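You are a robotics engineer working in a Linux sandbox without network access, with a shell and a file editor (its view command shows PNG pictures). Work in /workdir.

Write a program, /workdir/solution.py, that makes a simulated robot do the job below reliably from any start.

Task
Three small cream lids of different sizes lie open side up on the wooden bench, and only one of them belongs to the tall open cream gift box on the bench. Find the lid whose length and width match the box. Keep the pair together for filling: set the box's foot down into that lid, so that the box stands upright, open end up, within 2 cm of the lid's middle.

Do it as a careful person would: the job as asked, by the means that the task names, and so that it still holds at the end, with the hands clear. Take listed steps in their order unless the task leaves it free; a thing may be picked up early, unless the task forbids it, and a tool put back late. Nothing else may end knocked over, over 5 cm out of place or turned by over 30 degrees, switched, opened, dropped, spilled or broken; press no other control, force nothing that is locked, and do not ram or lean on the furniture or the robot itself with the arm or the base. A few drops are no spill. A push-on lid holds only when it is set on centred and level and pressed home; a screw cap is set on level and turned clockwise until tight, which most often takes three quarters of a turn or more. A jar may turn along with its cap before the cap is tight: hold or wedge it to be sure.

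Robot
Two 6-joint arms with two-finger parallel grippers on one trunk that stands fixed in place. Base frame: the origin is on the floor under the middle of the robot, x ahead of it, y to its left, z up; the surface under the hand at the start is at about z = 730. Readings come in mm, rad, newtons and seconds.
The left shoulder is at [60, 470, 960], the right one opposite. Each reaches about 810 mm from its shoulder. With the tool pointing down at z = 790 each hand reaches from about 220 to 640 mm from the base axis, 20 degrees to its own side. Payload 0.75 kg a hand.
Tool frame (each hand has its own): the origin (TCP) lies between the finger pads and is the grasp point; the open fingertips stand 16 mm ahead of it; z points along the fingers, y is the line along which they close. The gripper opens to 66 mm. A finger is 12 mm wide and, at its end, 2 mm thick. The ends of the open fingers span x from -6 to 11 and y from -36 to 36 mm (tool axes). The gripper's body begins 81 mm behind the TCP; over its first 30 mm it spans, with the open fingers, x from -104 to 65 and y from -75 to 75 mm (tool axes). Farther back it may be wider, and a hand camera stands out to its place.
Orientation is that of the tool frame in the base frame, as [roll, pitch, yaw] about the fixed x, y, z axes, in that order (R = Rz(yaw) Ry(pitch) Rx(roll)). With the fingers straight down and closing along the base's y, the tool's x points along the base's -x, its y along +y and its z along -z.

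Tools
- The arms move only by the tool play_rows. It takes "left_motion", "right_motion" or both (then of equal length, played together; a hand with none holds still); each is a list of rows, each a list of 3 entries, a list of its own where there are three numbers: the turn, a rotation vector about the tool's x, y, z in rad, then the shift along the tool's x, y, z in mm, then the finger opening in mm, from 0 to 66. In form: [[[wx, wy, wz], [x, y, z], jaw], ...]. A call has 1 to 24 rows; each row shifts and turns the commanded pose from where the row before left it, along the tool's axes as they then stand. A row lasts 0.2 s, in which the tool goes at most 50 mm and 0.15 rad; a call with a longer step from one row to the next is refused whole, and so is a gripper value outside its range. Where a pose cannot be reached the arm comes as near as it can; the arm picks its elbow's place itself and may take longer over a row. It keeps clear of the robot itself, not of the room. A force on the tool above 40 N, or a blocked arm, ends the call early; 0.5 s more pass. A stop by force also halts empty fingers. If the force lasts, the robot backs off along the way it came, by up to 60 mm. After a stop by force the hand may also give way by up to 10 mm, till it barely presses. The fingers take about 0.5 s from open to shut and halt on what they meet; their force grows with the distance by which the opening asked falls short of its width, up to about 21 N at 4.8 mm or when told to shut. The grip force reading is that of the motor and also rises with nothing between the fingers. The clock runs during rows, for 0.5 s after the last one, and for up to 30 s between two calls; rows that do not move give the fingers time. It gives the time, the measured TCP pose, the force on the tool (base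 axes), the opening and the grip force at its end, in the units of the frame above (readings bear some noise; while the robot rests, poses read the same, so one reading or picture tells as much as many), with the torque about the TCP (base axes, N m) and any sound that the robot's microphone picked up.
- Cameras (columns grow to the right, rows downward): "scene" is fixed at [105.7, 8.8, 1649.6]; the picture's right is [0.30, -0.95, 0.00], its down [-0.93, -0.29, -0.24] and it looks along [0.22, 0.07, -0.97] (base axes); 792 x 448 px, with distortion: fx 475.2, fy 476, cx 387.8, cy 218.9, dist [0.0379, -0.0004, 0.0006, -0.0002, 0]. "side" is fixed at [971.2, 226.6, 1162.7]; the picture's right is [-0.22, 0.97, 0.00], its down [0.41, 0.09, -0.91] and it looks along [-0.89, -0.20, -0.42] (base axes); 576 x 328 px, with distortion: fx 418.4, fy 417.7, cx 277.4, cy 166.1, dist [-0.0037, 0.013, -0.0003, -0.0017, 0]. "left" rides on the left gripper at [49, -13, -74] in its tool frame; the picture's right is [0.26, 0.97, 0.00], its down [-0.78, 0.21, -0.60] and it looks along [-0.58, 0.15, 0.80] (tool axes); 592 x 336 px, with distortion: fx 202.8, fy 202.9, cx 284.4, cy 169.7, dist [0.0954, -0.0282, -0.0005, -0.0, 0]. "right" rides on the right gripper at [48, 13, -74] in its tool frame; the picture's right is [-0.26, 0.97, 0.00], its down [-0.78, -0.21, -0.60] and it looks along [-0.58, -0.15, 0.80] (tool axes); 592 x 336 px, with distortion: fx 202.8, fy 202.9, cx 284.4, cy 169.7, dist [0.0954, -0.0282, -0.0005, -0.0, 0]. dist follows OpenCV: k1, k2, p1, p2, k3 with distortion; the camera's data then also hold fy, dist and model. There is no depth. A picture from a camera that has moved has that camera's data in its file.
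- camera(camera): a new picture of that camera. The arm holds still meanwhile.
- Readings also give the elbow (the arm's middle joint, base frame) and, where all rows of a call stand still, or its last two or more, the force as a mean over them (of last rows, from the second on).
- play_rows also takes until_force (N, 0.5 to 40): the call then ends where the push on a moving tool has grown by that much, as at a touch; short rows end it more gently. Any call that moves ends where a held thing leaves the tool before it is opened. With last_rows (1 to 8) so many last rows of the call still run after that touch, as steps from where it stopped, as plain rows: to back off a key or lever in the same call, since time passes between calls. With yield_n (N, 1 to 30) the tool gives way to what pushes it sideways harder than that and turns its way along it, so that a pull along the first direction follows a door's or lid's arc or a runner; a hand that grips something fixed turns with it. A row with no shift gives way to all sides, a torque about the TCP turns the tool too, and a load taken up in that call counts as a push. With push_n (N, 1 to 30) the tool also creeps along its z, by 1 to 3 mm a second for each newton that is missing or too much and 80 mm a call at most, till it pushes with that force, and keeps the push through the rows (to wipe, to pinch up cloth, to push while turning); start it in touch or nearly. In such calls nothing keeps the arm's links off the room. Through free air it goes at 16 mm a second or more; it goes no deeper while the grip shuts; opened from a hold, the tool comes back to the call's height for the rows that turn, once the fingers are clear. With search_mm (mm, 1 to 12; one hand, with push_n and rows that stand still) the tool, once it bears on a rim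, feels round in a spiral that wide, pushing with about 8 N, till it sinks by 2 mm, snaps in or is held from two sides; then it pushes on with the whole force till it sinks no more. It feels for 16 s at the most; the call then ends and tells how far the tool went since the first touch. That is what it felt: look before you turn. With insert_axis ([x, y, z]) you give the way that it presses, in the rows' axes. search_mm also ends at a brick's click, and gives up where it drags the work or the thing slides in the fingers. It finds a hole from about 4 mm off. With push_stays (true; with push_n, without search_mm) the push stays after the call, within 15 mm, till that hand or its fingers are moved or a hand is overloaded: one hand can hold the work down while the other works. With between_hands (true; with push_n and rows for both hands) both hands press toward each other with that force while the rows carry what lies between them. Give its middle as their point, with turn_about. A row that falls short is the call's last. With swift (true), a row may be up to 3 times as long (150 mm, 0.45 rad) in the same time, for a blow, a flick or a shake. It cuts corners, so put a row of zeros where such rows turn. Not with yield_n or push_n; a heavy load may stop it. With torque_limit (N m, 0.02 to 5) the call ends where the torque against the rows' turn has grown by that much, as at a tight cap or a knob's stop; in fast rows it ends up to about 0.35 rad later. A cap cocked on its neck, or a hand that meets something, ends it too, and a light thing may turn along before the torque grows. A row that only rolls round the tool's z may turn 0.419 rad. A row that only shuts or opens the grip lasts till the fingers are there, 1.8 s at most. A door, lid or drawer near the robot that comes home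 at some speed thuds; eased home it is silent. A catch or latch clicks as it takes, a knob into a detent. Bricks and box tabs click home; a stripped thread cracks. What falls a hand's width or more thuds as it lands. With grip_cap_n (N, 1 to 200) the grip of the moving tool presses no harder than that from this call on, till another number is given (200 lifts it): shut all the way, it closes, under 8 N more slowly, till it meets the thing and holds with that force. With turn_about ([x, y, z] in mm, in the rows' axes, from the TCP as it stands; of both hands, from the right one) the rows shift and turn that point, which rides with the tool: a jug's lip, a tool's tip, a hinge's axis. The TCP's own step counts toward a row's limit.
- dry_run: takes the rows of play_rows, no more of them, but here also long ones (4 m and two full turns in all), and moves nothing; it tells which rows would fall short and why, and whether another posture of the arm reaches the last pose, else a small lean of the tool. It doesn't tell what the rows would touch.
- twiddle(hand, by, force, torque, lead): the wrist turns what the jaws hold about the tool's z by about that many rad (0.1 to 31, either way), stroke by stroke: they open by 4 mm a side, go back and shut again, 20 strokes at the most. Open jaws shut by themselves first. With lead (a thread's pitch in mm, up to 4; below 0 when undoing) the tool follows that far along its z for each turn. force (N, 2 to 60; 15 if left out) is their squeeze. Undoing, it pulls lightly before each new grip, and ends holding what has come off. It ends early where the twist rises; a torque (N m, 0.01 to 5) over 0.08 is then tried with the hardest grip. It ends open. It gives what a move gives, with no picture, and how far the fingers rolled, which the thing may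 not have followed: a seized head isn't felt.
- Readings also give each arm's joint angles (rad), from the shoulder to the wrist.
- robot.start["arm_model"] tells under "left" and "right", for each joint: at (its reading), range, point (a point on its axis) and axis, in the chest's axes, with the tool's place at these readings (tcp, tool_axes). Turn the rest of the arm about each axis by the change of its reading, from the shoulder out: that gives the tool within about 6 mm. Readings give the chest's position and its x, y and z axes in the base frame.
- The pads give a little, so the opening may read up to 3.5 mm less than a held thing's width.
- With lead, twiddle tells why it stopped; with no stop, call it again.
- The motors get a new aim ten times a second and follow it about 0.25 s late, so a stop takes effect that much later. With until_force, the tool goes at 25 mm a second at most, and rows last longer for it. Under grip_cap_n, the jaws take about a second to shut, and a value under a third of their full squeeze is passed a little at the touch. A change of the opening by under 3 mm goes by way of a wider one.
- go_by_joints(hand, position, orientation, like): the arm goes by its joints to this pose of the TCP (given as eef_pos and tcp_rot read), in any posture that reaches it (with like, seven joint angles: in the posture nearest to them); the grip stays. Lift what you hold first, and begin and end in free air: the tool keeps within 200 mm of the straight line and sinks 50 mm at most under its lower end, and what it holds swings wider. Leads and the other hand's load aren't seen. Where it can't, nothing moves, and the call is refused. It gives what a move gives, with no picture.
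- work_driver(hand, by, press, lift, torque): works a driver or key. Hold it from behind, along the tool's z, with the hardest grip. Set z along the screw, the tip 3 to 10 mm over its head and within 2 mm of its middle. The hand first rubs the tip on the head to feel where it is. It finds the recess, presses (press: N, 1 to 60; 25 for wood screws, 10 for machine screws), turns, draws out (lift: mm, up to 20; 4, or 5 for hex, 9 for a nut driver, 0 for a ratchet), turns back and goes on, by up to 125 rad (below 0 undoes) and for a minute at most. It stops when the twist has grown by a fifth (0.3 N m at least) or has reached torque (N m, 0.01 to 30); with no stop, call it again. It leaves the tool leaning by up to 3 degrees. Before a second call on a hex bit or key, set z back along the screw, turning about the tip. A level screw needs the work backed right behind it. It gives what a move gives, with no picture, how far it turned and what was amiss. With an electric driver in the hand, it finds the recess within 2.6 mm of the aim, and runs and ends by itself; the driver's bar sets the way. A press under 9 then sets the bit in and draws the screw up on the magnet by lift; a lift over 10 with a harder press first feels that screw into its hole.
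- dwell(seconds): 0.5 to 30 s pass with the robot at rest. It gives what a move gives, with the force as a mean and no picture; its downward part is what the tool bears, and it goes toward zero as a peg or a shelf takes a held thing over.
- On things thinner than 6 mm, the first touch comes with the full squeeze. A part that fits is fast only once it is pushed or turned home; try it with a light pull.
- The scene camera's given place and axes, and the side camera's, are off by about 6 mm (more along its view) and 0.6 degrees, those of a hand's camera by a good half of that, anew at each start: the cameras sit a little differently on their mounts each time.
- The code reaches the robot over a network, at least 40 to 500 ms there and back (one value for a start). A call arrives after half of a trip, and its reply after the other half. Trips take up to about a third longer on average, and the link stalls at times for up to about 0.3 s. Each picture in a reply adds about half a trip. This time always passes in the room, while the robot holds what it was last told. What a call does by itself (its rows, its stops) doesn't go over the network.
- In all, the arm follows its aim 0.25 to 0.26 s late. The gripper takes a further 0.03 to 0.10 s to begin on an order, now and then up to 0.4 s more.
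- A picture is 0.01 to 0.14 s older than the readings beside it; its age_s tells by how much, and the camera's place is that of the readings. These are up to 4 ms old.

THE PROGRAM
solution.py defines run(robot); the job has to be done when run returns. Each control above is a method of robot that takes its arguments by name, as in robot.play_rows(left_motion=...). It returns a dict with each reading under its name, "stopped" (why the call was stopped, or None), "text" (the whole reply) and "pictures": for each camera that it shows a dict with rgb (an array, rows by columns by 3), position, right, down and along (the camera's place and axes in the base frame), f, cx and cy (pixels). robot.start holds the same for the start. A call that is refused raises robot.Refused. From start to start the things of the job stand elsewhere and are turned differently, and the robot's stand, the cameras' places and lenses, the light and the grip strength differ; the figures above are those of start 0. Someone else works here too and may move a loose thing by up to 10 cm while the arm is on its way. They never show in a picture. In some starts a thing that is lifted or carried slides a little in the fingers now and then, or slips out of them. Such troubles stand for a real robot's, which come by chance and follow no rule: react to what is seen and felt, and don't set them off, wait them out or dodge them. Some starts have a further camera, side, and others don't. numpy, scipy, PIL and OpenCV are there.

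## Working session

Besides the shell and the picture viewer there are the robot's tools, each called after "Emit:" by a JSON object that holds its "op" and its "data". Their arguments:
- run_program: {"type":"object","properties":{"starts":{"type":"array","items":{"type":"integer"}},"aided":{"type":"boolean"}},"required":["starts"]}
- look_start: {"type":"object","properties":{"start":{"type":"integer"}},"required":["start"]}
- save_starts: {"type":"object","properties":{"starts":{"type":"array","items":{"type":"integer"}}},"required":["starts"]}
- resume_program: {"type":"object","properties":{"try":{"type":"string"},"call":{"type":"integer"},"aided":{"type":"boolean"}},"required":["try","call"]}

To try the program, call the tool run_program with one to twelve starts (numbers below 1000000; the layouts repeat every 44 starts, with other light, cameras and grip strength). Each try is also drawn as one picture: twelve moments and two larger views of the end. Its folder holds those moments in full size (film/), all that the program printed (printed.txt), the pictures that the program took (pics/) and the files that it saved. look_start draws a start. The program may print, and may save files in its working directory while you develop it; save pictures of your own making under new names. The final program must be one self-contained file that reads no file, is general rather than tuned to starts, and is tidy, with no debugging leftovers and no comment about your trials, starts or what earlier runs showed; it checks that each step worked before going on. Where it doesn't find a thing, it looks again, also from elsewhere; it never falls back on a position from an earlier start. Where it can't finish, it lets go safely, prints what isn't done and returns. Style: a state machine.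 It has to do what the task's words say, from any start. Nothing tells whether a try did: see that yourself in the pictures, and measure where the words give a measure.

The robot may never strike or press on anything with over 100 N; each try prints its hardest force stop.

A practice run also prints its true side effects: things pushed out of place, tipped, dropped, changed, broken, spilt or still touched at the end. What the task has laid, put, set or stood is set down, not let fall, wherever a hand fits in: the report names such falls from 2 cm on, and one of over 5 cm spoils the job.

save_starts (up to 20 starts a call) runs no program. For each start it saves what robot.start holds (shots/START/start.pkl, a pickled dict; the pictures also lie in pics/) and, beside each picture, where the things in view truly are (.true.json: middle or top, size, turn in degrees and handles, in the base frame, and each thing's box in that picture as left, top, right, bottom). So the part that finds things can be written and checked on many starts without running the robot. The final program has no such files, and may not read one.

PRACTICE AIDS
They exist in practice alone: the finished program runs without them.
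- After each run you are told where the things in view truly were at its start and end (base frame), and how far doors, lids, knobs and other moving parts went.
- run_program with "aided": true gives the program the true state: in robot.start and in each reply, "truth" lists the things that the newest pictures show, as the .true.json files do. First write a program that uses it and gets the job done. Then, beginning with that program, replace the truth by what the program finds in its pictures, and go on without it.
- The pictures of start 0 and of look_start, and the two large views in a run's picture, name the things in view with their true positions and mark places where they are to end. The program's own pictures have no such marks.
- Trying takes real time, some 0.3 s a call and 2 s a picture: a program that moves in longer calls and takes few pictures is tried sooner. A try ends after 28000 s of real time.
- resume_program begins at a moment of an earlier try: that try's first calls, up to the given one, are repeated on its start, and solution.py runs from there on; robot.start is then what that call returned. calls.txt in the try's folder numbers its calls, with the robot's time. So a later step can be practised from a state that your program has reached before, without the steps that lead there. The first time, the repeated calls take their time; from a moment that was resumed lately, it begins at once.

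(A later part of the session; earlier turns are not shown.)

View /workdir/runs/049_start41/film.png

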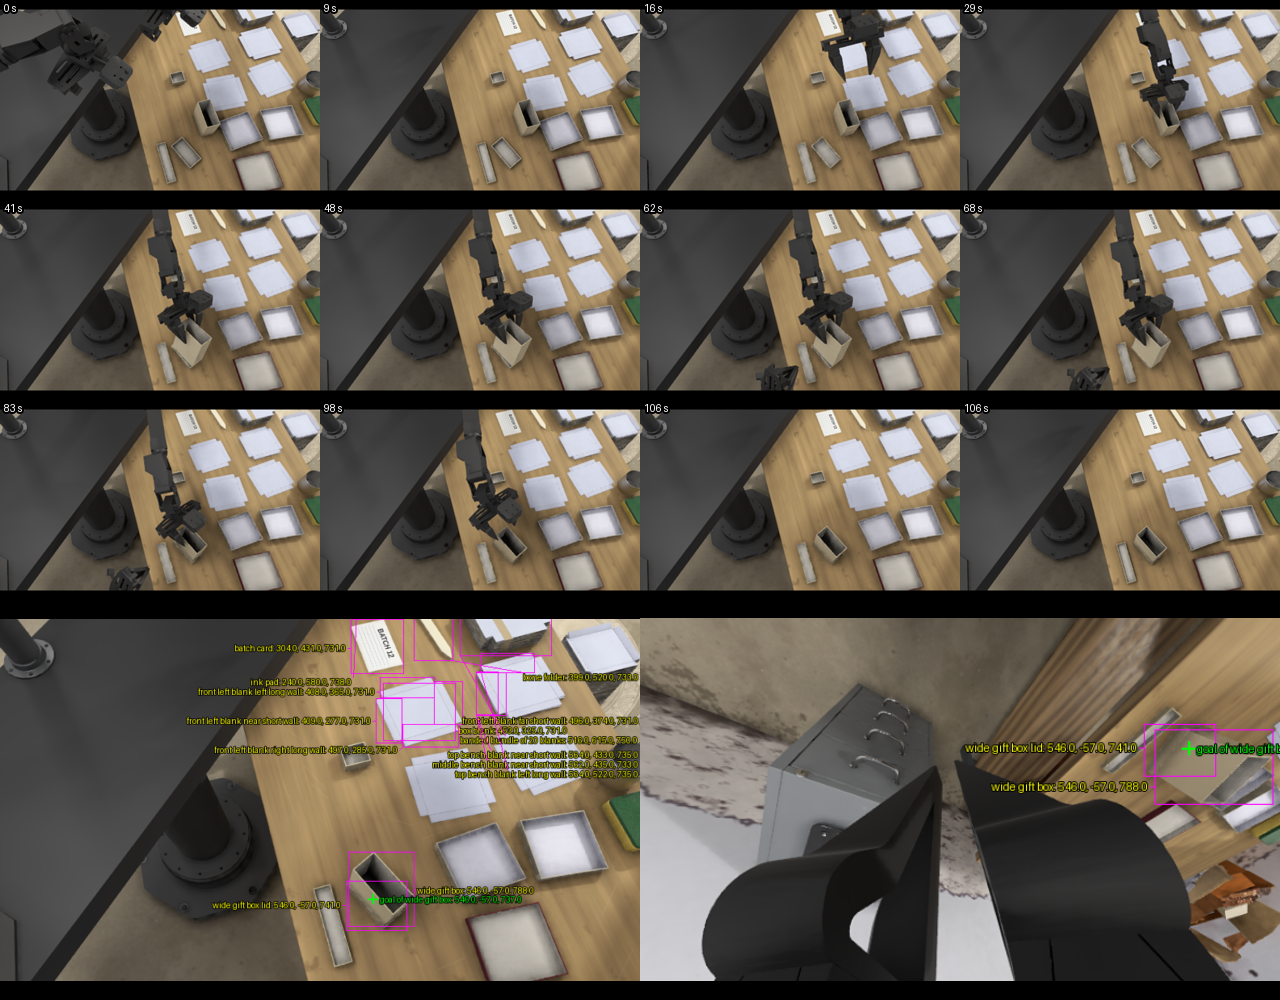

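Emit:
{"op": "run_program", "data": {"starts": [211,1234,20261,271828,654300,90013]}}

```text
start 211: the program ran to its end; ended at 151 s after 88 calls; force stops 0; side effects: none; picture: runs/050_start211/film.png
truly, at the start (base frame, mm): wide gift box middle [583.0, 32.0, 786.0], turned -45.0 degrees; wide gift box lid middle [660.0, -106.0, 741.0], turned -26.0 degrees; stay tape reel middle [361.0, 757.0, 739.0], turned -45.0 degrees; maroon gift box lid middle [504.0, -133.0, 736.0], turned -45.0 degrees; rubber stamp middle [191.0, 672.0, 769.0], turned -45.0 degrees; banded bundle of 20 blanks middle [516.0, 615.0, 750.0], turned -43.0 degrees; ink pad middle [240.0, 580.0, 738.0], turned -45.0 degrees; bone folder middle [399.0, 520.0, 733.0], turned -37.0 degrees; slim gift box lid middle [391.0, 164.0, 741.0], turned -45.0 degrees; batch card middle [304.0, 431.0, 731.0], turned -45.0 degrees; top bench blank left long wall middle [564.0, 522.0, 735.0], turned to -0.0 degrees (shut 0.0, open 90.0); front right blank near short wall middle [524.0, 162.0, 731.0], turned to 0.0 degrees (shut 0.0, open 90.0)
truly, at the end (base frame, mm): wide gift box middle [652.0, -112.0, 788.0], turned -27.0 degrees; wide gift box lid middle [652.0, -111.0, 741.0], turned -27.0 degrees; batch card middle [304.0, 431.0, 731.0], turned -45.0 degrees; ink pad middle [240.0, 580.0, 738.0], turned -45.0 degrees; bone folder middle [399.0, 520.0, 733.0], turned -37.0 degrees; front left blank left long wall middle [408.0, 365.0, 731.0], turned to 0.0 degrees (shut 0.0, open 90.0); rubber stamp middle [191.0, 672.0, 769.0], turned -45.0 degrees; box blank middle [453.0, 325.0, 731.0], turned -42.0 degrees; front left blank near short wall middle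 [409.0, 277.0, 731.0], turned to 0.0 degrees (shut 0.0, open 90.0); front left blank far short wall middle [496.0, 374.0, 731.0], turned to 0.0 degrees (shut 0.0, open 90.0); banded bundle of 20 blanks middle [516.0, 615.0, 750.0], turned -43.0 degrees; front left blank right long wall middle [497.0, 285.0, 731.0], turned to 0.0 degrees (shut 0.0, open 90.0); top bench blank near short wall middle [564.0, 433.0, 735.0], turned to -0.0 degrees (shut 0.0, open 90.0); top bench blank left long wall middle [564.0, 522.0, 735.0], turned to -0.0 degrees (shut 0.0, open 90.0); stay tape reel middle [361.0, 757.0, 739.0], turned -45.0 degrees
truly, parts that move: top bench blank left long wall turns from 0 (shut) to 90 (open) degrees: -0 at the start, -0 to -0 on the way, -0 at the end; front right blank near short wall turns from 0 (shut) to 90 (open) degrees: 0 at the start, 0 to 0 on the way, 0 at the end; front left blank left long wall turns from 0 (shut) to 90 (open) degrees: 0 at the start, 0 to 0 on the way, 0 at the end; front left blank near short wall turns from 0 (shut) to 90 (open) degrees: 0 at the start, 0 to 0 on the way, 0 at the end; front left blank far short wall turns from 0 (shut) to 90 (open) degrees: 0 at the start, 0 to 0 on the way, 0 at the end; top bench blank near short wall turns from 0 (shut) to 90 (open) degrees: -0 at the start, -0 to -0 on the way, -0 at the end; front left blank right long wall turns from 0 (shut) to 90 (open) degrees: 0 at the start, 0 to 0 on the way, 0 at the end; front right blank right long wall turns from 0 (shut) to 90 (open) degrees: 0 at the start, 0 to 0 on the way, 0 at the end
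Done: the box stands in its lid.

start 1234: the program ran to its end; ended at 129 s after 60 calls; force stops 0; side effects: none; picture: runs/050_start1234/film.png
truly, at the start (base frame, mm): wide gift box middle [371.0, -22.0, 786.0], turned -45.0 degrees; wide gift box lid middle [516.0, -1.0, 741.0], turned 178.0 degrees; slim gift box lid middle [391.0, 164.0, 741.0], turned -45.0 degrees; front left blank near short wall middle [409.0, 277.0, 731.0], turned to 0.0 degrees (shut 0.0, open 90.0); maroon gift box lid middle [504.0, -133.0, 736.0], turned -45.0 degrees; front right blank near short wall middle [524.0, 162.0, 731.0], turned to 0.0 degrees (shut 0.0, open 90.0); box blank middle [453.0, 325.0, 731.0], turned -42.0 degrees; front left blank right long wall middle [497.0, 285.0, 731.0], turned to 0.0 degrees (shut 0.0, open 90.0); front left blank left long wall middle [408.0, 365.0, 731.0], turned to 0.0 degrees (shut 0.0, open 90.0); front right blank left long wall middle [533.0, 250.0, 731.0], turned to 0.0 degrees (shut 0.0, open 90.0); box blank middle [573.0, 205.0, 731.0], turned -49.0 degrees; batch card middle [304.0, 431.0, 731.0], turned -45.0 degrees; front left blank far short wall middle [496.0, 374.0, 731.0], turned to 0.0 degrees (shut 0.0, open 90.0); front right blank right long wall middle [612.0, 160.0, 731.0], turned to 0.0 degrees (shut 0.0, open 90.0); front right blank far short wall middle [622.0, 248.0, 731.0], turned to 0.0 degrees (shut 0.0, open 90.0)
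truly, at the end (base frame, mm): wide gift box middle [508.0, 7.0, 788.0], turned -3.0 degrees; wide gift box lid middle [508.0, 8.0, 741.0], turned 177.0 degrees; batch card middle [304.0, 431.0, 731.0], turned -45.0 degrees; ink pad middle [240.0, 580.0, 738.0], turned -45.0 degrees; bone folder middle [399.0, 520.0, 733.0], turned -37.0 degrees; front left blank left long wall middle [408.0, 365.0, 731.0], turned to 0.0 degrees (shut 0.0, open 90.0); rubber stamp middle [191.0, 672.0, 769.0], turned -45.0 degrees; box blank middle [453.0, 325.0, 731.0], turned -42.0 degrees; front left blank near short wall middle [409.0, 277.0, 731.0], turned to 0.0 degrees (shut 0.0, open 90.0); front left blank far short wall middle [496.0, 374.0, 731.0], turned to 0.0 degrees (shut 0.0, open 90.0); banded bundle of 20 blanks middle [516.0, 615.0, 750.0], turned -43.0 degrees; top bench blank near short wall middle [564.0, 433.0, 735.0], turned to -0.0 degrees (shut 0.0, open 90.0); stay tape reel middle [361.0, 757.0, 739.0], turned -45.0 degrees; middle bench blank near short wall middle [562.0, 435.0, 733.0], turned to 0.0 degrees (shut 0.0, open 90.0); front left blank right long wall middle [497.0, 285.0, 731.0], turned to 0.0 degrees (shut 0.0, open 90.0); top bench blank left long wall middle [564.0, 522.0, 735.0], turned to -0.0 degrees (shut 0.0, open 90.0)
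truly, parts that move: front left blank near short wall turns from 0 (shut) to 90 (open) degrees: 0 at the start, 0 to 0 on the way, 0 at the end; front right blank near short wall turns from 0 (shut) to 90 (open) degrees: 0 at the start, 0 to 0 on the way, 0 at the end; front left blank right long wall turns from 0 (shut) to 90 (open) degrees: 0 at the start, 0 to 0 on the way, 0 at the end; front left blank left long wall turns from 0 (shut) to 90 (open) degrees: 0 at the start, 0 to 0 on the way, 0 at the end; front right blank left long wall turns from 0 (shut) to 90 (open) degrees: 0 at the start, 0 to 0 on the way, 0 at the end; front left blank far short wall turns from 0 (shut) to 90 (open) degrees: 0 at the start, 0 to 0 on the way, 0 at the end; front right blank right long wall turns from 0 (shut) to 90 (open) degrees: 0 at the start, 0 to 0 on the way, 0 at the end; front right blank far short wall turns from 0 (shut) to 90 (open) degrees: 0 at the start, 0 to 0 on the way, 0 at the end
Done: the box stands in its lid.

start 20261: the program ran to its end; ended at 123 s after 62 calls; force stops 0; side effects: none; picture: runs/050_start20261/film.png
truly, at the start (base frame, mm): wide gift box middle [342.0, 40.0, 786.0], turned -45.0 degrees; wide gift box lid middle [579.0, -189.0, 741.0], turned 83.0 degrees; slim gift box lid middle [285.0, 129.0, 741.0], turned -45.0 degrees; front right blank near short wall middle [418.0, 127.0, 731.0], turned to 0.0 degrees (shut 0.0, open 90.0); box blank middle [467.0, 170.0, 731.0], turned -49.0 degrees; front right blank right long wall middle [506.0, 125.0, 731.0], turned to 0.0 degrees (shut 0.0, open 90.0); front right blank left long wall middle [427.0, 215.0, 731.0], turned to 0.0 degrees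 (shut 0.0, open 90.0); front left blank near short wall middle [303.0, 242.0, 731.0], turned to 0.0 degrees (shut 0.0, open 90.0); front left blank right long wall middle [391.0, 250.0, 731.0], turned to 0.0 degrees (shut 0.0, open 90.0); maroon gift box lid middle [398.0, -168.0, 736.0], turned -45.0 degrees; taped tray middle [569.0, 53.0, 739.0], turned -41.0 degrees; front right blank far short wall middle [516.0, 213.0, 731.0], turned to 0.0 degrees (shut 0.0, open 90.0); box blank middle [346.0, 290.0, 731.0], turned -42.0 degrees; front left blank left long wall middle [302.0, 330.0, 731.0], turned to 0.0 degrees (shut 0.0, open 90.0); front left blank far short wall middle [390.0, 338.0, 731.0], turned to 0.0 degrees (shut 0.0, open 90.0); rear right blank near short wall middle [553.0, 261.0, 731.0], turned to 0.0 degrees (shut 0.0, open 90.0)
truly, at the end (base frame, mm): wide gift box middle [574.0, -176.0, 788.0], turned -97.0 degrees; wide gift box lid middle [575.0, -177.0, 741.0], turned 83.0 degrees; bone folder middle [293.0, 485.0, 733.0], turned -37.0 degrees; batch card middle [198.0, 396.0, 731.0], turned -45.0 degrees; banded bundle of 20 blanks middle [410.0, 580.0, 750.0], turned -43.0 degrees; front left blank left long wall middle [302.0, 330.0, 731.0], turned to 0.0 degrees (shut 0.0, open 90.0); ink pad middle [134.0, 544.0, 738.0], turned -45.0 degrees; front left blank far short wall middle [390.0, 338.0, 731.0], turned to 0.0 degrees (shut 0.0, open 90.0); top bench blank left long wall middle [458.0, 487.0, 735.0], turned to -0.0 degrees (shut 0.0, open 90.0); top bench blank near short wall middle [457.0, 398.0, 735.0], turned to -0.0 degrees (shut 0.0, open 90.0); middle bench blank near short wall middle [456.0, 400.0, 733.0], turned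 to 0.0 degrees (shut 0.0, open 90.0); box blank middle [346.0, 290.0, 731.0], turned -42.0 degrees; rubber stamp middle [85.0, 636.0, 769.0], turned -45.0 degrees; box blank middle [502.0, 446.0, 735.0], turned -43.0 degrees; front left blank near short wall middle [303.0, 242.0, 731.0], turned to 0.0 degrees (shut 0.0, open 90.0); stay tape reel middle [254.0, 721.0, 739.0], turned -45.0 degrees
truly, parts that move: front right blank near short wall turns from 0 (shut) to 90 (open) degrees: 0 at the start, 0 to 0 on the way, 0 at the end; front right blank right long wall turns from 0 (shut) to 90 (open) degrees: 0 at the start, 0 to 0 on the way, 0 at the end; front right blank left long wall turns from 0 (shut) to 90 (open) degrees: 0 at the start, 0 to 0 on the way, 0 at the end; front left blank near short wall turns from 0 (shut) to 90 (open) degrees: 0 at the start, 0 to 0 on the way, 0 at the end; front left blank right long wall turns from 0 (shut) to 90 (open) degrees: 0 at the start, 0 to 0 on the way, 0 at the end; front right blank far short wall turns from 0 (shut) to 90 (open) degrees: 0 at the start, 0 to 0 on the way, 0 at the end; front left blank left long wall turns from 0 (shut) to 90 (open) degrees: 0 at the start, 0 to 0 on the way, 0 at the end; front left blank far short wall turns from 0 (shut) to 90 (open) degrees: 0 at the start, 0 to 0 on the way, 0 at the end
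Done: the box stands in its lid.

start 271828: the program ran to its end; ended at 119 s after 56 calls; force stops 0; side effects: none; picture: runs/050_start271828/film.png
truly, at the start (base frame, mm): wide gift box middle [279.0, 28.0, 786.0], turned -45.0 degrees; wide gift box lid middle [535.0, -114.0, 741.0], turned -106.0 degrees; slim gift box lid middle [320.0, 165.0, 741.0], turned -45.0 degrees; maroon gift box lid middle [433.0, -132.0, 736.0], turned -45.0 degrees; front right blank near short wall middle [453.0, 163.0, 731.0], turned to 0.0 degrees (shut 0.0, open 90.0); front left blank near short wall middle [338.0, 277.0, 731.0], turned to 0.0 degrees (shut 0.0, open 90.0); front right blank left long wall middle [463.0, 251.0, 731.0], turned to 0.0 degrees (shut 0.0, open 90.0); front left blank right long wall middle [426.0, 285.0, 731.0], turned to 0.0 degrees (shut 0.0, open 90.0); box blank middle [502.0, 205.0, 731.0], turned -49.0 degrees; box blank middle [382.0, 325.0, 731.0], turned -42.0 degrees; front right blank right long wall middle [541.0, 160.0, 731.0], turned to 0.0 degrees (shut 0.0, open 90.0); front left blank left long wall middle [337.0, 366.0, 731.0], turned to 0.0 degrees (shut 0.0, open 90.0); front right blank far short wall middle [551.0, 248.0, 731.0], turned to 0.0 degrees (shut 0.0, open 90.0); front left blank far short wall middle [425.0, 374.0, 731.0], turned to 0.0 degrees (shut 0.0, open 90.0); taped tray middle [605.0, 89.0, 739.0], turned -41.0 degrees; rear right blank near short wall middle [588.0, 296.0, 731.0], turned to 0.0 degrees (shut 0.0, open 90.0)
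truly, at the end (base frame, mm): wide gift box middle [520.0, -114.0, 788.0], turned -106.0 degrees; wide gift box lid middle [521.0, -115.0, 741.0], turned -106.0 degrees; batch card middle [233.0, 431.0, 731.0], turned -45.0 degrees; bone folder middle [328.0, 520.0, 733.0], turned -37.0 degrees; front left blank left long wall middle [337.0, 366.0, 731.0], turned to 0.0 degrees (shut 0.0, open 90.0); ink pad middle [169.0, 580.0, 738.0], turned -45.0 degrees; front left blank far short wall middle [425.0, 374.0, 731.0], turned to 0.0 degrees (shut 0.0, open 90.0); box blank middle [382.0, 325.0, 731.0], turned -42.0 degrees; banded bundle of 20 blanks middle [445.0, 615.0, 750.0], turned -43.0 degrees; front left blank near short wall middle [338.0, 277.0, 731.0], turned to 0.0 degrees (shut 0.0, open 90.0); top bench blank near short wall middle [493.0, 433.0, 735.0], turned to -0.0 degrees (shut 0.0, open 90.0); middle bench blank near short wall middle [491.0, 435.0, 733.0], turned to 0.0 degrees (shut 0.0, open 90.0); top bench blank left long wall middle [493.0, 522.0, 735.0], turned to -0.0 degrees (shut 0.0, open 90.0); bottom bench blank near short wall middle [492.0, 434.0, 731.0], turned to 0.0 degrees (shut 0.0, open 90.0); front left blank right long wall middle [426.0, 285.0, 731.0], turned to 0.0 degrees (shut 0.0, open 90.0); box blank middle [537.0, 481.0, 735.0], turned -43.0 degrees
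truly, parts that move: front right blank near short wall turns from 0 (shut) to 90 (open) degrees: 0 at the start, 0 to 0 on the way, 0 at the end; front left blank near short wall turns from 0 (shut) to 90 (open) degrees: 0 at the start, 0 to 0 on the way, 0 at the end; front right blank left long wall turns from 0 (shut) to 90 (open) degrees: 0 at the start, 0 to 0 on the way, 0 at the end; front left blank right long wall turns from 0 (shut) to 90 (open) degrees: 0 at the start, 0 to 0 on the way, 0 at the end; front right blank right long wall turns from 0 (shut) to 90 (open) degrees: 0 at the start, 0 to 0 on the way, 0 at the end; front left blank left long wall turns from 0 (shut) to 90 (open) degrees: 0 at the start, 0 to 0 on the way, 0 at the end; front right blank far short wall turns from 0 (shut) to 90 (open) degrees: 0 at the start, 0 to 0 on the way, 0 at the end; front left blank far short wall turns from 0 (shut) to 90 (open) degrees: 0 at the start, 0 to 0 on the way, 0 at the end
Done: the box stands in its lid.

start 654300: the program ran to its end; ended at 97 s after 52 calls; force stops 0; side effects: none; picture: runs/050_start654300/film.png
truly, at the start (base frame, mm): wide gift box middle [355.0, 113.0, 786.0], turned -45.0 degrees; wide gift box lid middle [443.0, -101.0, 741.0], turned -88.0 degrees; maroon gift box lid middle [362.0, -133.0, 736.0], turned -45.0 degrees; slim gift box lid middle [249.0, 164.0, 741.0], turned -45.0 degrees; front right blank near short wall middle [382.0, 162.0, 731.0], turned to 0.0 degrees (shut 0.0, open 90.0); front right blank left long wall middle [392.0, 250.0, 731.0], turned to 0.0 degrees (shut 0.0, open 90.0); box blank middle [431.0, 205.0, 731.0], turned -49.0 degrees; front left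 blank near short wall middle [268.0, 277.0, 731.0], turned to 0.0 degrees (shut 0.0, open 90.0); front left blank right long wall middle [356.0, 285.0, 731.0], turned to 0.0 degrees (shut 0.0, open 90.0); front right blank right long wall middle [471.0, 160.0, 731.0], turned to 0.0 degrees (shut 0.0, open 90.0); box blank middle [311.0, 325.0, 731.0], turned -42.0 degrees; front right blank far short wall middle [480.0, 248.0, 731.0], turned to 0.0 degrees (shut 0.0, open 90.0); front left blank left long wall middle [266.0, 365.0, 731.0], turned to 0.0 degrees (shut 0.0, open 90.0); taped tray middle [534.0, 88.0, 739.0], turned -41.0 degrees; front left blank far short wall middle [355.0, 374.0, 731.0], turned to 0.0 degrees (shut 0.0, open 90.0); rear right blank near short wall middle [518.0, 296.0, 731.0], turned to 0.0 degrees (shut 0.0, open 90.0)
truly, at the end (base frame, mm): wide gift box middle [439.0, -112.0, 788.0], turned -88.0 degrees; wide gift box lid middle [438.0, -112.0, 741.0], turned -87.0 degrees; bone folder middle [258.0, 520.0, 733.0], turned -37.0 degrees; front left blank left long wall middle [266.0, 365.0, 731.0], turned to 0.0 degrees (shut 0.0, open 90.0); batch card middle [163.0, 431.0, 731.0], turned -45.0 degrees; front left blank far short wall middle [355.0, 374.0, 731.0], turned to 0.0 degrees (shut 0.0, open 90.0); banded bundle of 20 blanks middle [375.0, 615.0, 750.0], turned -43.0 degrees; top bench blank near short wall middle [422.0, 433.0, 735.0], turned to -0.0 degrees (shut 0.0, open 90.0); middle bench blank near short wall middle [421.0, 435.0, 733.0], turned to 0.0 degrees (shut 0.0, open 90.0); box blank middle [311.0, 325.0, 731.0], turned -42.0 degrees; top bench blank left long wall middle [423.0, 522.0, 735.0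], turned to -0.0 degrees (shut 0.0, open 90.0); bottom bench blank near short wall middle [421.0, 434.0, 731.0], turned to 0.0 degrees (shut 0.0, open 90.0); box blank middle [467.0, 481.0, 735.0], turned -43.0 degrees; front left blank near short wall middle [268.0, 277.0, 731.0], turned to 0.0 degrees (shut 0.0, open 90.0); front left blank right long wall middle [356.0, 285.0, 731.0], turned to 0.0 degrees (shut 0.0, open 90.0); top bench blank right long wall middle [511.0, 440.0, 735.0], turned to -0.0 degrees (shut 0.0, open 90.0)
truly, parts that move: front right blank near short wall turns from 0 (shut) to 90 (open) degrees: 0 at the start, 0 to 0 on the way, 0 at the end; front right blank left long wall turns from 0 (shut) to 90 (open) degrees: 0 at the start, 0 to 0 on the way, 0 at the end; front left blank near short wall turns from 0 (shut) to 90 (open) degrees: 0 at the start, 0 to 0 on the way, 0 at the end; front left blank right long wall turns from 0 (shut) to 90 (open) degrees: 0 at the start, 0 to 0 on the way, 0 at the end; front right blank right long wall turns from 0 (shut) to 90 (open) degrees: 0 at the start, 0 to 0 on the way, 0 at the end; front right blank far short wall turns from 0 (shut) to 90 (open) degrees: 0 at the start, 0 to 0 on the way, 0 at the end; front left blank left long wall turns from 0 (shut) to 90 (open) degrees: 0 at the start, 0 to 0 on the way, 0 at the end; front left blank far short wall turns from 0 (shut) to 90 (open) degrees: 0 at the start, 0 to 0 on the way, 0 at the end
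Done: the box stands in its lid.

start 90013: the program ran to its end; ended at 123 s after 58 calls; force stops 0; side effects: none; picture: runs/050_start90013/film.png
truly, at the start (base frame, mm): wide gift box middle [373.0, -56.0, 786.0], turned -45.0 degrees; wide gift box lid middle [523.0, -156.0, 741.0], turned -153.0 degrees; front right blank near short wall middle [382.0, 162.0, 731.0], turned to 0.0 degrees (shut 0.0, open 90.0); slim gift box lid middle [249.0, 164.0, 741.0], turned -45.0 degrees; front right blank right long wall middle [471.0, 160.0, 731.0], turned to 0.0 degrees (shut 0.0, open 90.0); box blank middle [431.0, 205.0, 731.0], turned -49.0 degrees; taped tray middle [534.0, 88.0, 739.0], turned -41.0 degrees; front right blank left long wall middle [392.0, 250.0, 731.0], turned to 0.0 degrees (shut 0.0, open 90.0); maroon gift box lid middle [362.0, -133.0, 736.0], turned -45.0 degrees; front left blank right long wall middle [356.0, 285.0, 731.0], turned to 0.0 degrees (shut 0.0, open 90.0); front right blank far short wall middle [480.0, 248.0, 731.0], turned to 0.0 degrees (shut 0.0, open 90.0); front left blank near short wall middle [268.0, 277.0, 731.0], turned to 0.0 degrees (shut 0.0, open 90.0); box blank middle [311.0, 325.0, 731.0], turned -42.0 degrees; rear right blank near short wall middle [518.0, 296.0, 731.0], turned to 0.0 degrees (shut 0.0, open 90.0); maroon box lid middle [636.0, -14.0, 738.0], turned -48.0 degrees; front left blank far short wall middle [355.0, 374.0, 731.0], turned to 0.0 degrees (shut 0.0, open 90.0)
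truly, at the end (base frame, mm): wide gift box middle [522.0, -171.0, 788.0], turned -153.0 degrees; wide gift box lid middle [522.0, -170.0, 741.0], turned -153.0 degrees; front left blank left long wall middle [266.0, 365.0, 731.0], turned to 0.0 degrees (shut 0.0, open 90.0); front left blank far short wall middle [355.0, 374.0, 731.0], turned to 0.0 degrees (shut 0.0, open 90.0); top bench blank near short wall middle [422.0, 433.0, 735.0], turned to -0.0 degrees (shut 0.0, open 90.0); box blank middle [311.0, 325.0, 731.0], turned -42.0 degrees; box blank middle [467.0, 481.0, 735.0], turned -43.0 degrees; front left blank near short wall middle [268.0, 277.0, 731.0], turned to 0.0 degrees (shut 0.0, open 90.0); front left blank right long wall middle [356.0, 285.0, 731.0], turned to 0.0 degrees (shut 0.0, open 90.0); top bench blank right long wall middle [511.0, 440.0, 735.0], turned to -0.0 degrees (shut 0.0, open 90.0); middle bench blank right long wall middle [509.0, 438.0, 733.0], turned to 0.0 degrees (shut 0.0, open 90.0); top bench blank far short wall middle [511.0, 528.0, 735.0], turned to -0.0 degrees (shut 0.0, open 90.0); front right blank left long wall middle [392.0, 250.0, 731.0], turned to 0.0 degrees (shut 0.0, open 90.0); rear right blank left long wall middle [512.0, 384.0, 731.0], turned to 0.0 degrees (shut 0.0, open 90.0); slim gift box lid middle [249.0, 164.0, 741.0], turned -45.0 degrees; rear right blank near short wall middle [518.0, 296.0, 731.0], turned to 0.0 degrees (shut 0.0, open 90.0)
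truly, parts that move: front right blank near short wall turns from 0 (shut) to 90 (open) degrees: 0 at the start, 0 to 0 on the way, 0 at the end; front right blank right long wall turns from 0 (shut) to 90 (open) degrees: 0 at the start, 0 to 0 on the way, 0 at the end; front right blank left long wall turns from 0 (shut) to 90 (open) degrees: 0 at the start, 0 to 0 on the way, 0 at the end; front left blank right long wall turns from 0 (shut) to 90 (open) degrees: 0 at the start, 0 to 0 on the way, 0 at the end; front right blank far short wall turns from 0 (shut) to 90 (open) degrees: 0 at the start, 0 to 0 on the way, 0 at the end; front left blank near short wall turns from 0 (shut) to 90 (open) degrees: 0 at the start, 0 to 0 on the way, 0 at the end; rear right blank near short wall turns from 0 (shut) to 90 (open) degrees: 0 at the start, 0 to 0 on the way, 0 at the end; front left blank far short wall turns from 0 (shut) to 90 (open) degrees: 0 at the start, 0 to 0 on the way, 0 at the end
Done: the box stands in its lid.
```

```bash
cd /workdir; ls runs/048_start38 runs/048_start38/pics | head -60; cut -c1-170 runs/048_start38/calls.txt; cmp solution.py final_048.py && echo same
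```

```text
runs/048_start38:
calls.txt
film
film.png
pics
printed.txt
solution.py

runs/048_start38/pics:
000_left.json
000_left.png
000_right.json
000_right.png
000_scene.json
000_scene.png
000_side.json
000_side.png
004_scene.json
004_scene.png
009_left.json
009_left.png
012_left.json
012_left.png
014_left.json
014_left.png
016_left.json
016_left.png
020_left.json
020_left.png
024_left.json
024_left.png
028_left.json
028_left.png
036_left.json
036_left.png
039_right.json
039_right.png
045_left.json
045_left.png
047_right.json
047_right.png
050_left.json
050_left.png
058_left.json
058_left.png
062_left.json
062_left.png
068_left.json
068_left.png
070_right.json
070_right.png
076_left.json
076_left.png
078_right.json
078_right.png
080_left.json
080_left.png
088_left.json
088_left.png
092_right.json
1 3.9 s play_rows
2 7.9 s play_rows
3 8.0 s camera
4 15.2 s play_rows
5 17.4 s play_rows
6 19.0 s play_rows
7 19.1 s camera
8 21.6 s play_rows
9 21.7 s camera
10 23.7 s play_rows
11 23.8 s camera
12 25.7 s play_rows
13 25.8 s camera
14 27.9 s play_rows
15 30.3 s play_rows
16 30.4 s camera
17 31.6 s dwell
18 33.5 s play_rows
19 33.5 s camera
20 41.9 s dwell
21 45.7 s play_rows
22 45.8 s camera
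23 47.0 s dwell
24 49.6 s play_rows
25 50.7 s play_rows
26 56.9 s play_rows
27 61.8 s play_rows
28 61.9 s camera
29 63.1 s dwell
30 63.2 s camera
31 72.1 s play_rows
32 77.7 s play_rows
33 80.2 s play_rows
34 80.2 s camera
35 81.5 s dwell
36 81.5 s camera
37 85.0 s play_rows
38 85.1 s camera
39 86.3 s dwell
40 88.2 s play_rows
41 93.6 s play_rows
42 99.0 s play_rows
43 101.3 s play_rows
44 101.4 s camera
45 102.6 s dwell
46 104.6 s play_rows
47 104.7 s camera
48 105.9 s dwell
49 108.1 s play_rows
50 109.2 s play_rows
51 114.8 s play_rows
52 114.9 s camera
53 116.0 s dwell
54 116.1 s camera
55 123.6 s play_rows
56 129.2 s play_rows
57 130.2 s play_rows
58 130.3 s camera
59 131.5 s dwell
60 131.6 s camera
61 135.9 s play_rows
62 136.1 s camera
63 137.3 s dwell
64 138.9 s play_rows
65 144.4 s play_rows
66 149.8 s play_rows
67 152.1 s play_rows
68 152.2 s camera
69 153.4 s dwell
70 155.4 s play_rows
71 157.4 s play_rows
72 157.5 s camera
73 164.2 s play_rows
74 168.1 s play_rows
75 169.7 s play_rows
76 174.7 s play_rows
77 174.8 s camera
same
```

View /workdir/runs/050_start211/film.png

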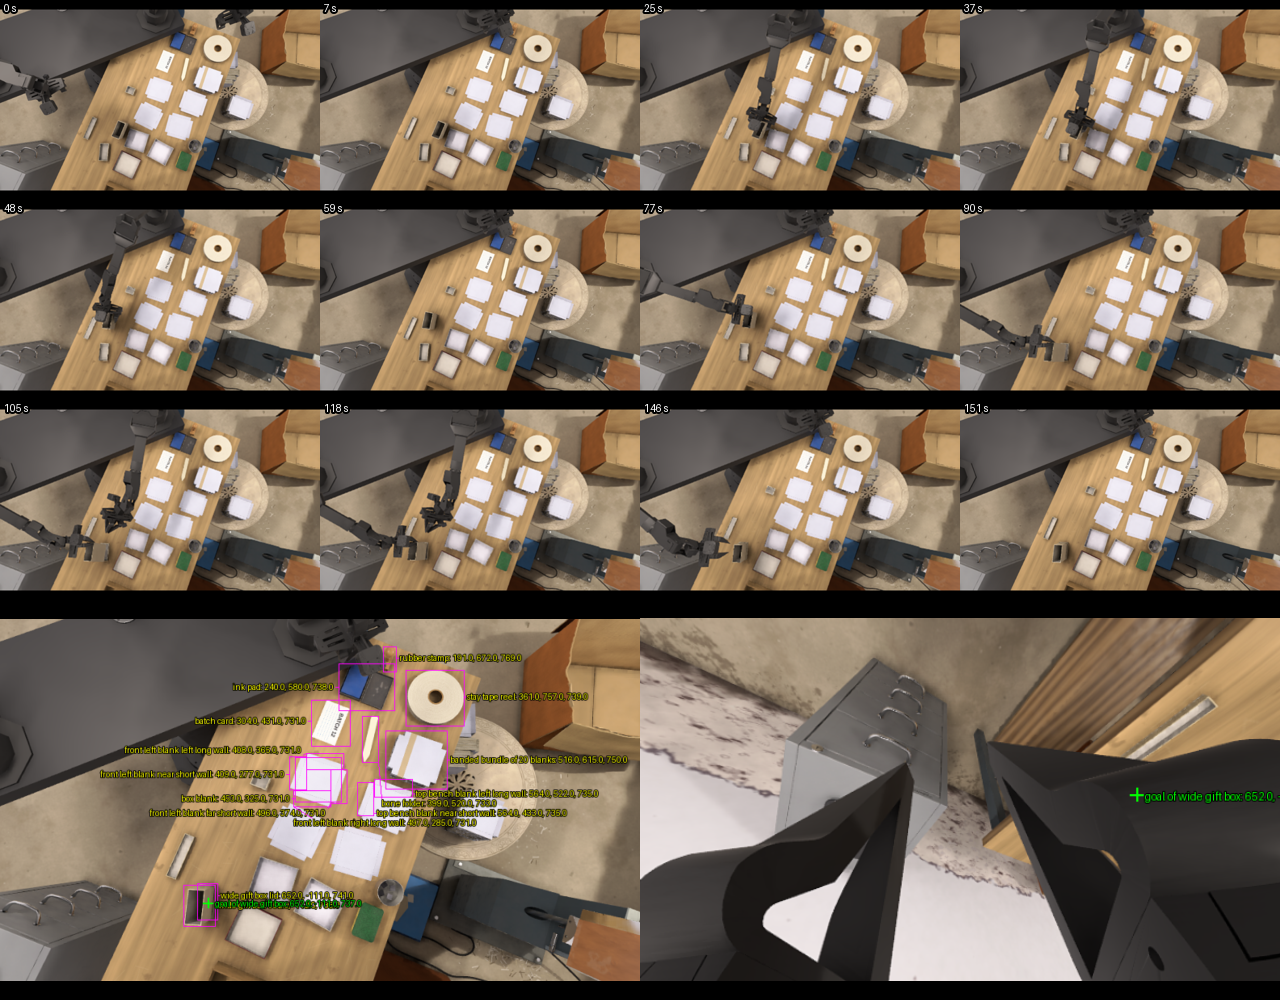

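```bash
cd /workdir && cat > t_slip.py <<'E'
import glob,os,re,cv2,numpy as np
tiles=[]
for d in sorted(glob.glob('runs/04[89]_*')+glob.glob('runs/050_*')):
    calls=[l.split()[-1] for l in open(d+'/calls.txt')]
    pics=sorted(p for p in glob.glob(d+'/pics/*.png') if not os.path.basename(p).startswith('000'))
    cams=[i for i,c in enumerate(calls) if c=='camera']
    assert len(cams)==len(pics),(d,len(cams),len(pics))
    held=[p for i,p in zip(cams,pics) if i+1<len(calls) and calls[i+1]=='dwell']
    side=held[-1].split('_')[-1]
    n_scene=sum('scene' in p or 'side' in p for p in pics)
    held=[p for p in held if p.endswith(side)]
    print(d,len(calls),'held pics',len(held),side,'overviews',n_scene,'side cam',os.path.exists(d+'/pics/000_side.png'))
    a,b=[cv2.equalizeHist(cv2.resize(cv2.imread(p,0),(480,272))) for p in (held[0],held[-1])]
    t=np.dstack([b,b,a]); cv2.putText(t,d.split('start')[-1],(5,20),0,0.7,(0,255,255),2); tiles.append(t)
cv2.imwrite('v/slips.png',np.vstack([np.hstack(tiles[i:i+3]) for i in range(0,12,3)]))
E
python3 t_slip.py
```

```text
runs/048_start38 77 held pics 12 left.png overviews 2 side cam True
runs/049_start39 57 held pics 7 right.png overviews 2 side cam True
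runs/049_start40 55 held pics 7 right.png overviews 2 side cam True
runs/049_start41 52 held pics 7 left.png overviews 2 side cam True
runs/049_start42 49 held pics 6 right.png overviews 2 side cam True
runs/049_start43 53 held pics 7 right.png overviews 2 side cam True
runs/050_start1234 60 held pics 7 left.png overviews 3 side cam True
runs/050_start20261 62 held pics 7 right.png overviews 2 side cam True
runs/050_start211 88 held pics 7 right.png overviews 3 side cam True
runs/050_start271828 56 held pics 7 right.png overviews 2 side cam True
runs/050_start654300 52 held pics 7 right.png overviews 2 side cam True
runs/050_start90013 58 held pics 7 right.png overviews 2 side cam True
```

View /workdir/v/slips.png

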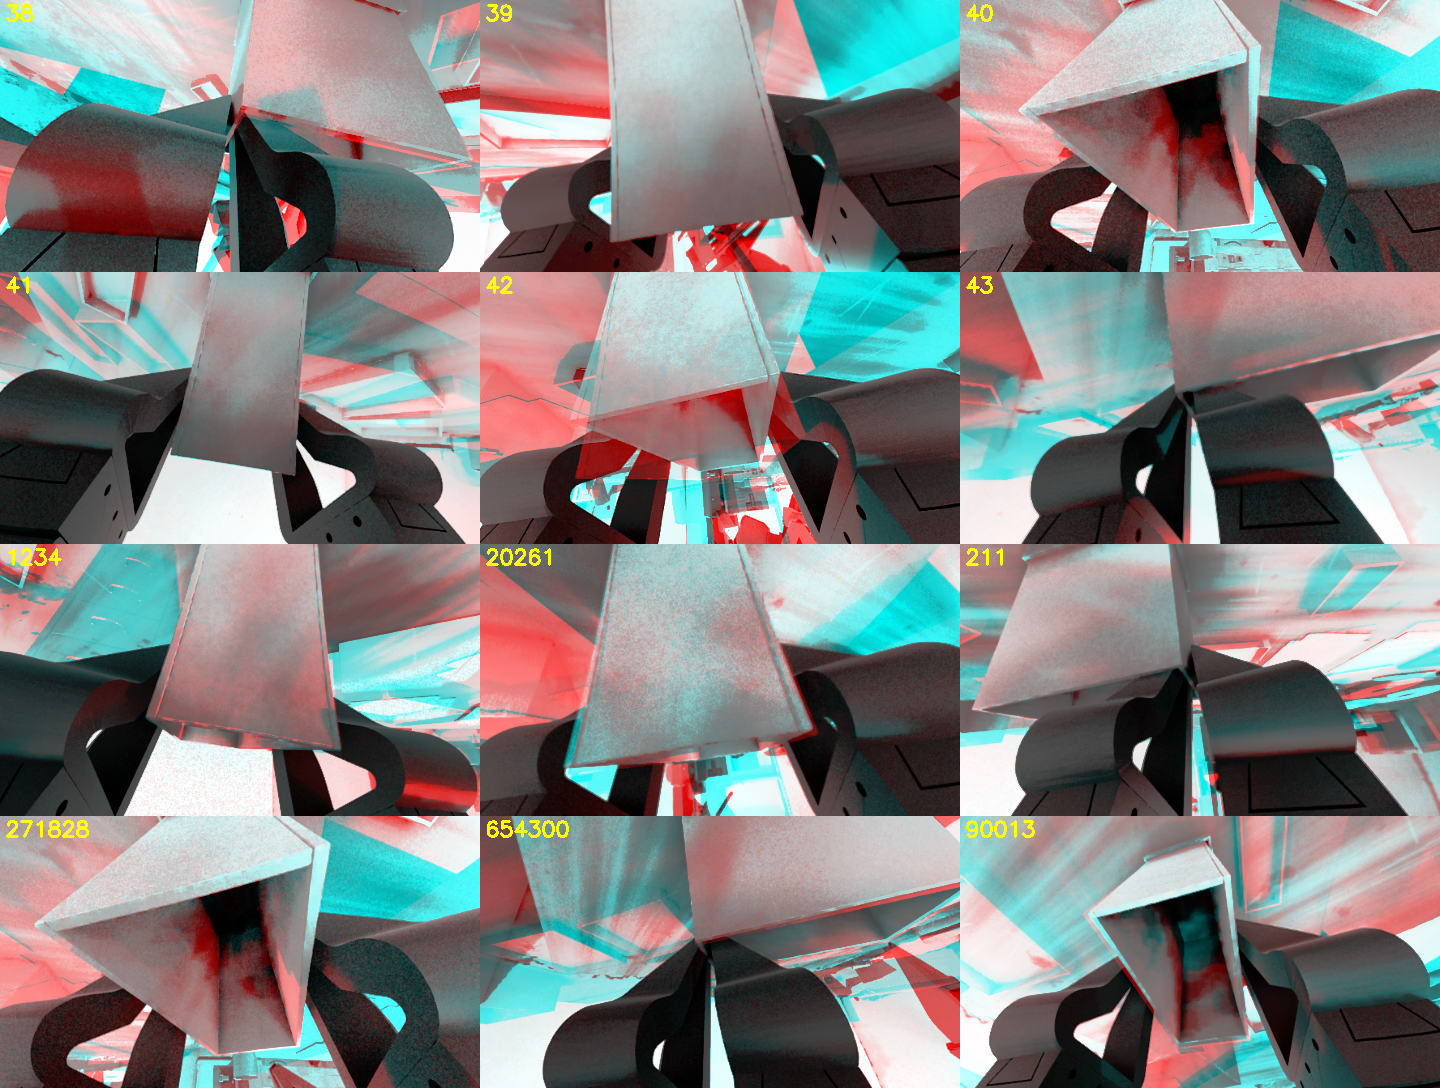

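```bash
cd /workdir && ls runs/050_start1234/pics/*.png | xargs -n1 basename | tr '\n' ' '; echo; cat > t_slip2.py <<'E'
import glob,os,cv2,numpy as np
d='runs/049_start42'
calls=[l.split()[-1] for l in open(d+'/calls.txt')]
pics=sorted(p for p in glob.glob(d+'/pics/*.png') if not os.path.basename(p).startswith('000'))
cams=[i for i,c in enumerate(calls) if c=='camera']
held=[p for i,p in zip(cams,pics) if i+1<len(calls) and calls[i+1]=='dwell']
t=[]
for p in held:
    im=cv2.resize(cv2.imread(p),(480,272)); cv2.putText(im,os.path.basename(p),(5,20),0,0.6,(0,255,255),2); t.append(im)
cv2.imwrite('v/s42.png',np.vstack([np.hstack(t[:3]),np.hstack(t[3:6])]))
E
python3 t_slip2.py; python3 -c "
import numpy as np
S={38:((544,0),(525,9),(524,8)),39:((511,-13),(501,-19),(501,-20)),40:((535,-114),(520,-113),(519,-113)),41:((547,-73),(546,-57),(546,-57)),42:((568,-94),(565,-82),(566,-82)),43:((561,-67),(550,-78),(550,-79)),211:((660,-106),(652,-111),(652,-112)),1234:((516,-1),(508,8),(508,7)),20261:((579,-189),(575,-177),(574,-176)),271828:((535,-114),(521,-115),(520,-114)),654300:((443,-101),(438,-112),(439,-112)),90013:((523,-156),(522,-170),(522,-171))}
for k,(a,b,c) in S.items(): print(k,'lid moved %.0f'%np.hypot(*np.subtract(a,b)),'box off %.1f'%np.hypot(*np.subtract(b,c)))"
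```

```text
000_left.png 000_right.png 000_scene.png 000_side.png 004_scene.png 005_side.png 008_left.png 012_right.png 017_left.png 020_left.png 025_left.png 028_left.png 032_left.png 035_left.png 039_left.png 047_left.png 049_right.png 053_left.png 055_right.png 058_left.png 066_left.png 071_right.png 077_scene.png 
38 lid moved 21 box off 1.4
39 lid moved 12 box off 1.0
40 lid moved 15 box off 1.0
41 lid moved 16 box off 0.0
42 lid moved 12 box off 1.0
43 lid moved 16 box off 1.0
211 lid moved 9 box off 1.0
1234 lid moved 12 box off 1.0
20261 lid moved 13 box off 1.4
271828 lid moved 14 box off 1.4
654300 lid moved 12 box off 1.0
90013 lid moved 14 box off 1.0
```

View /workdir/v/s42.png

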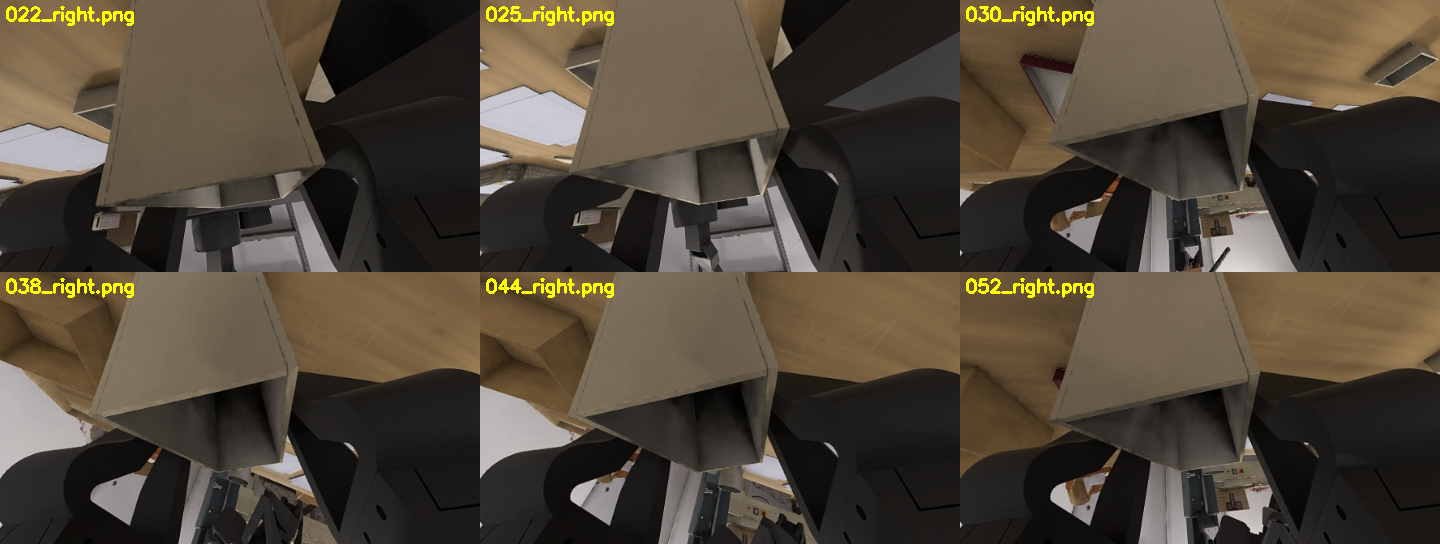

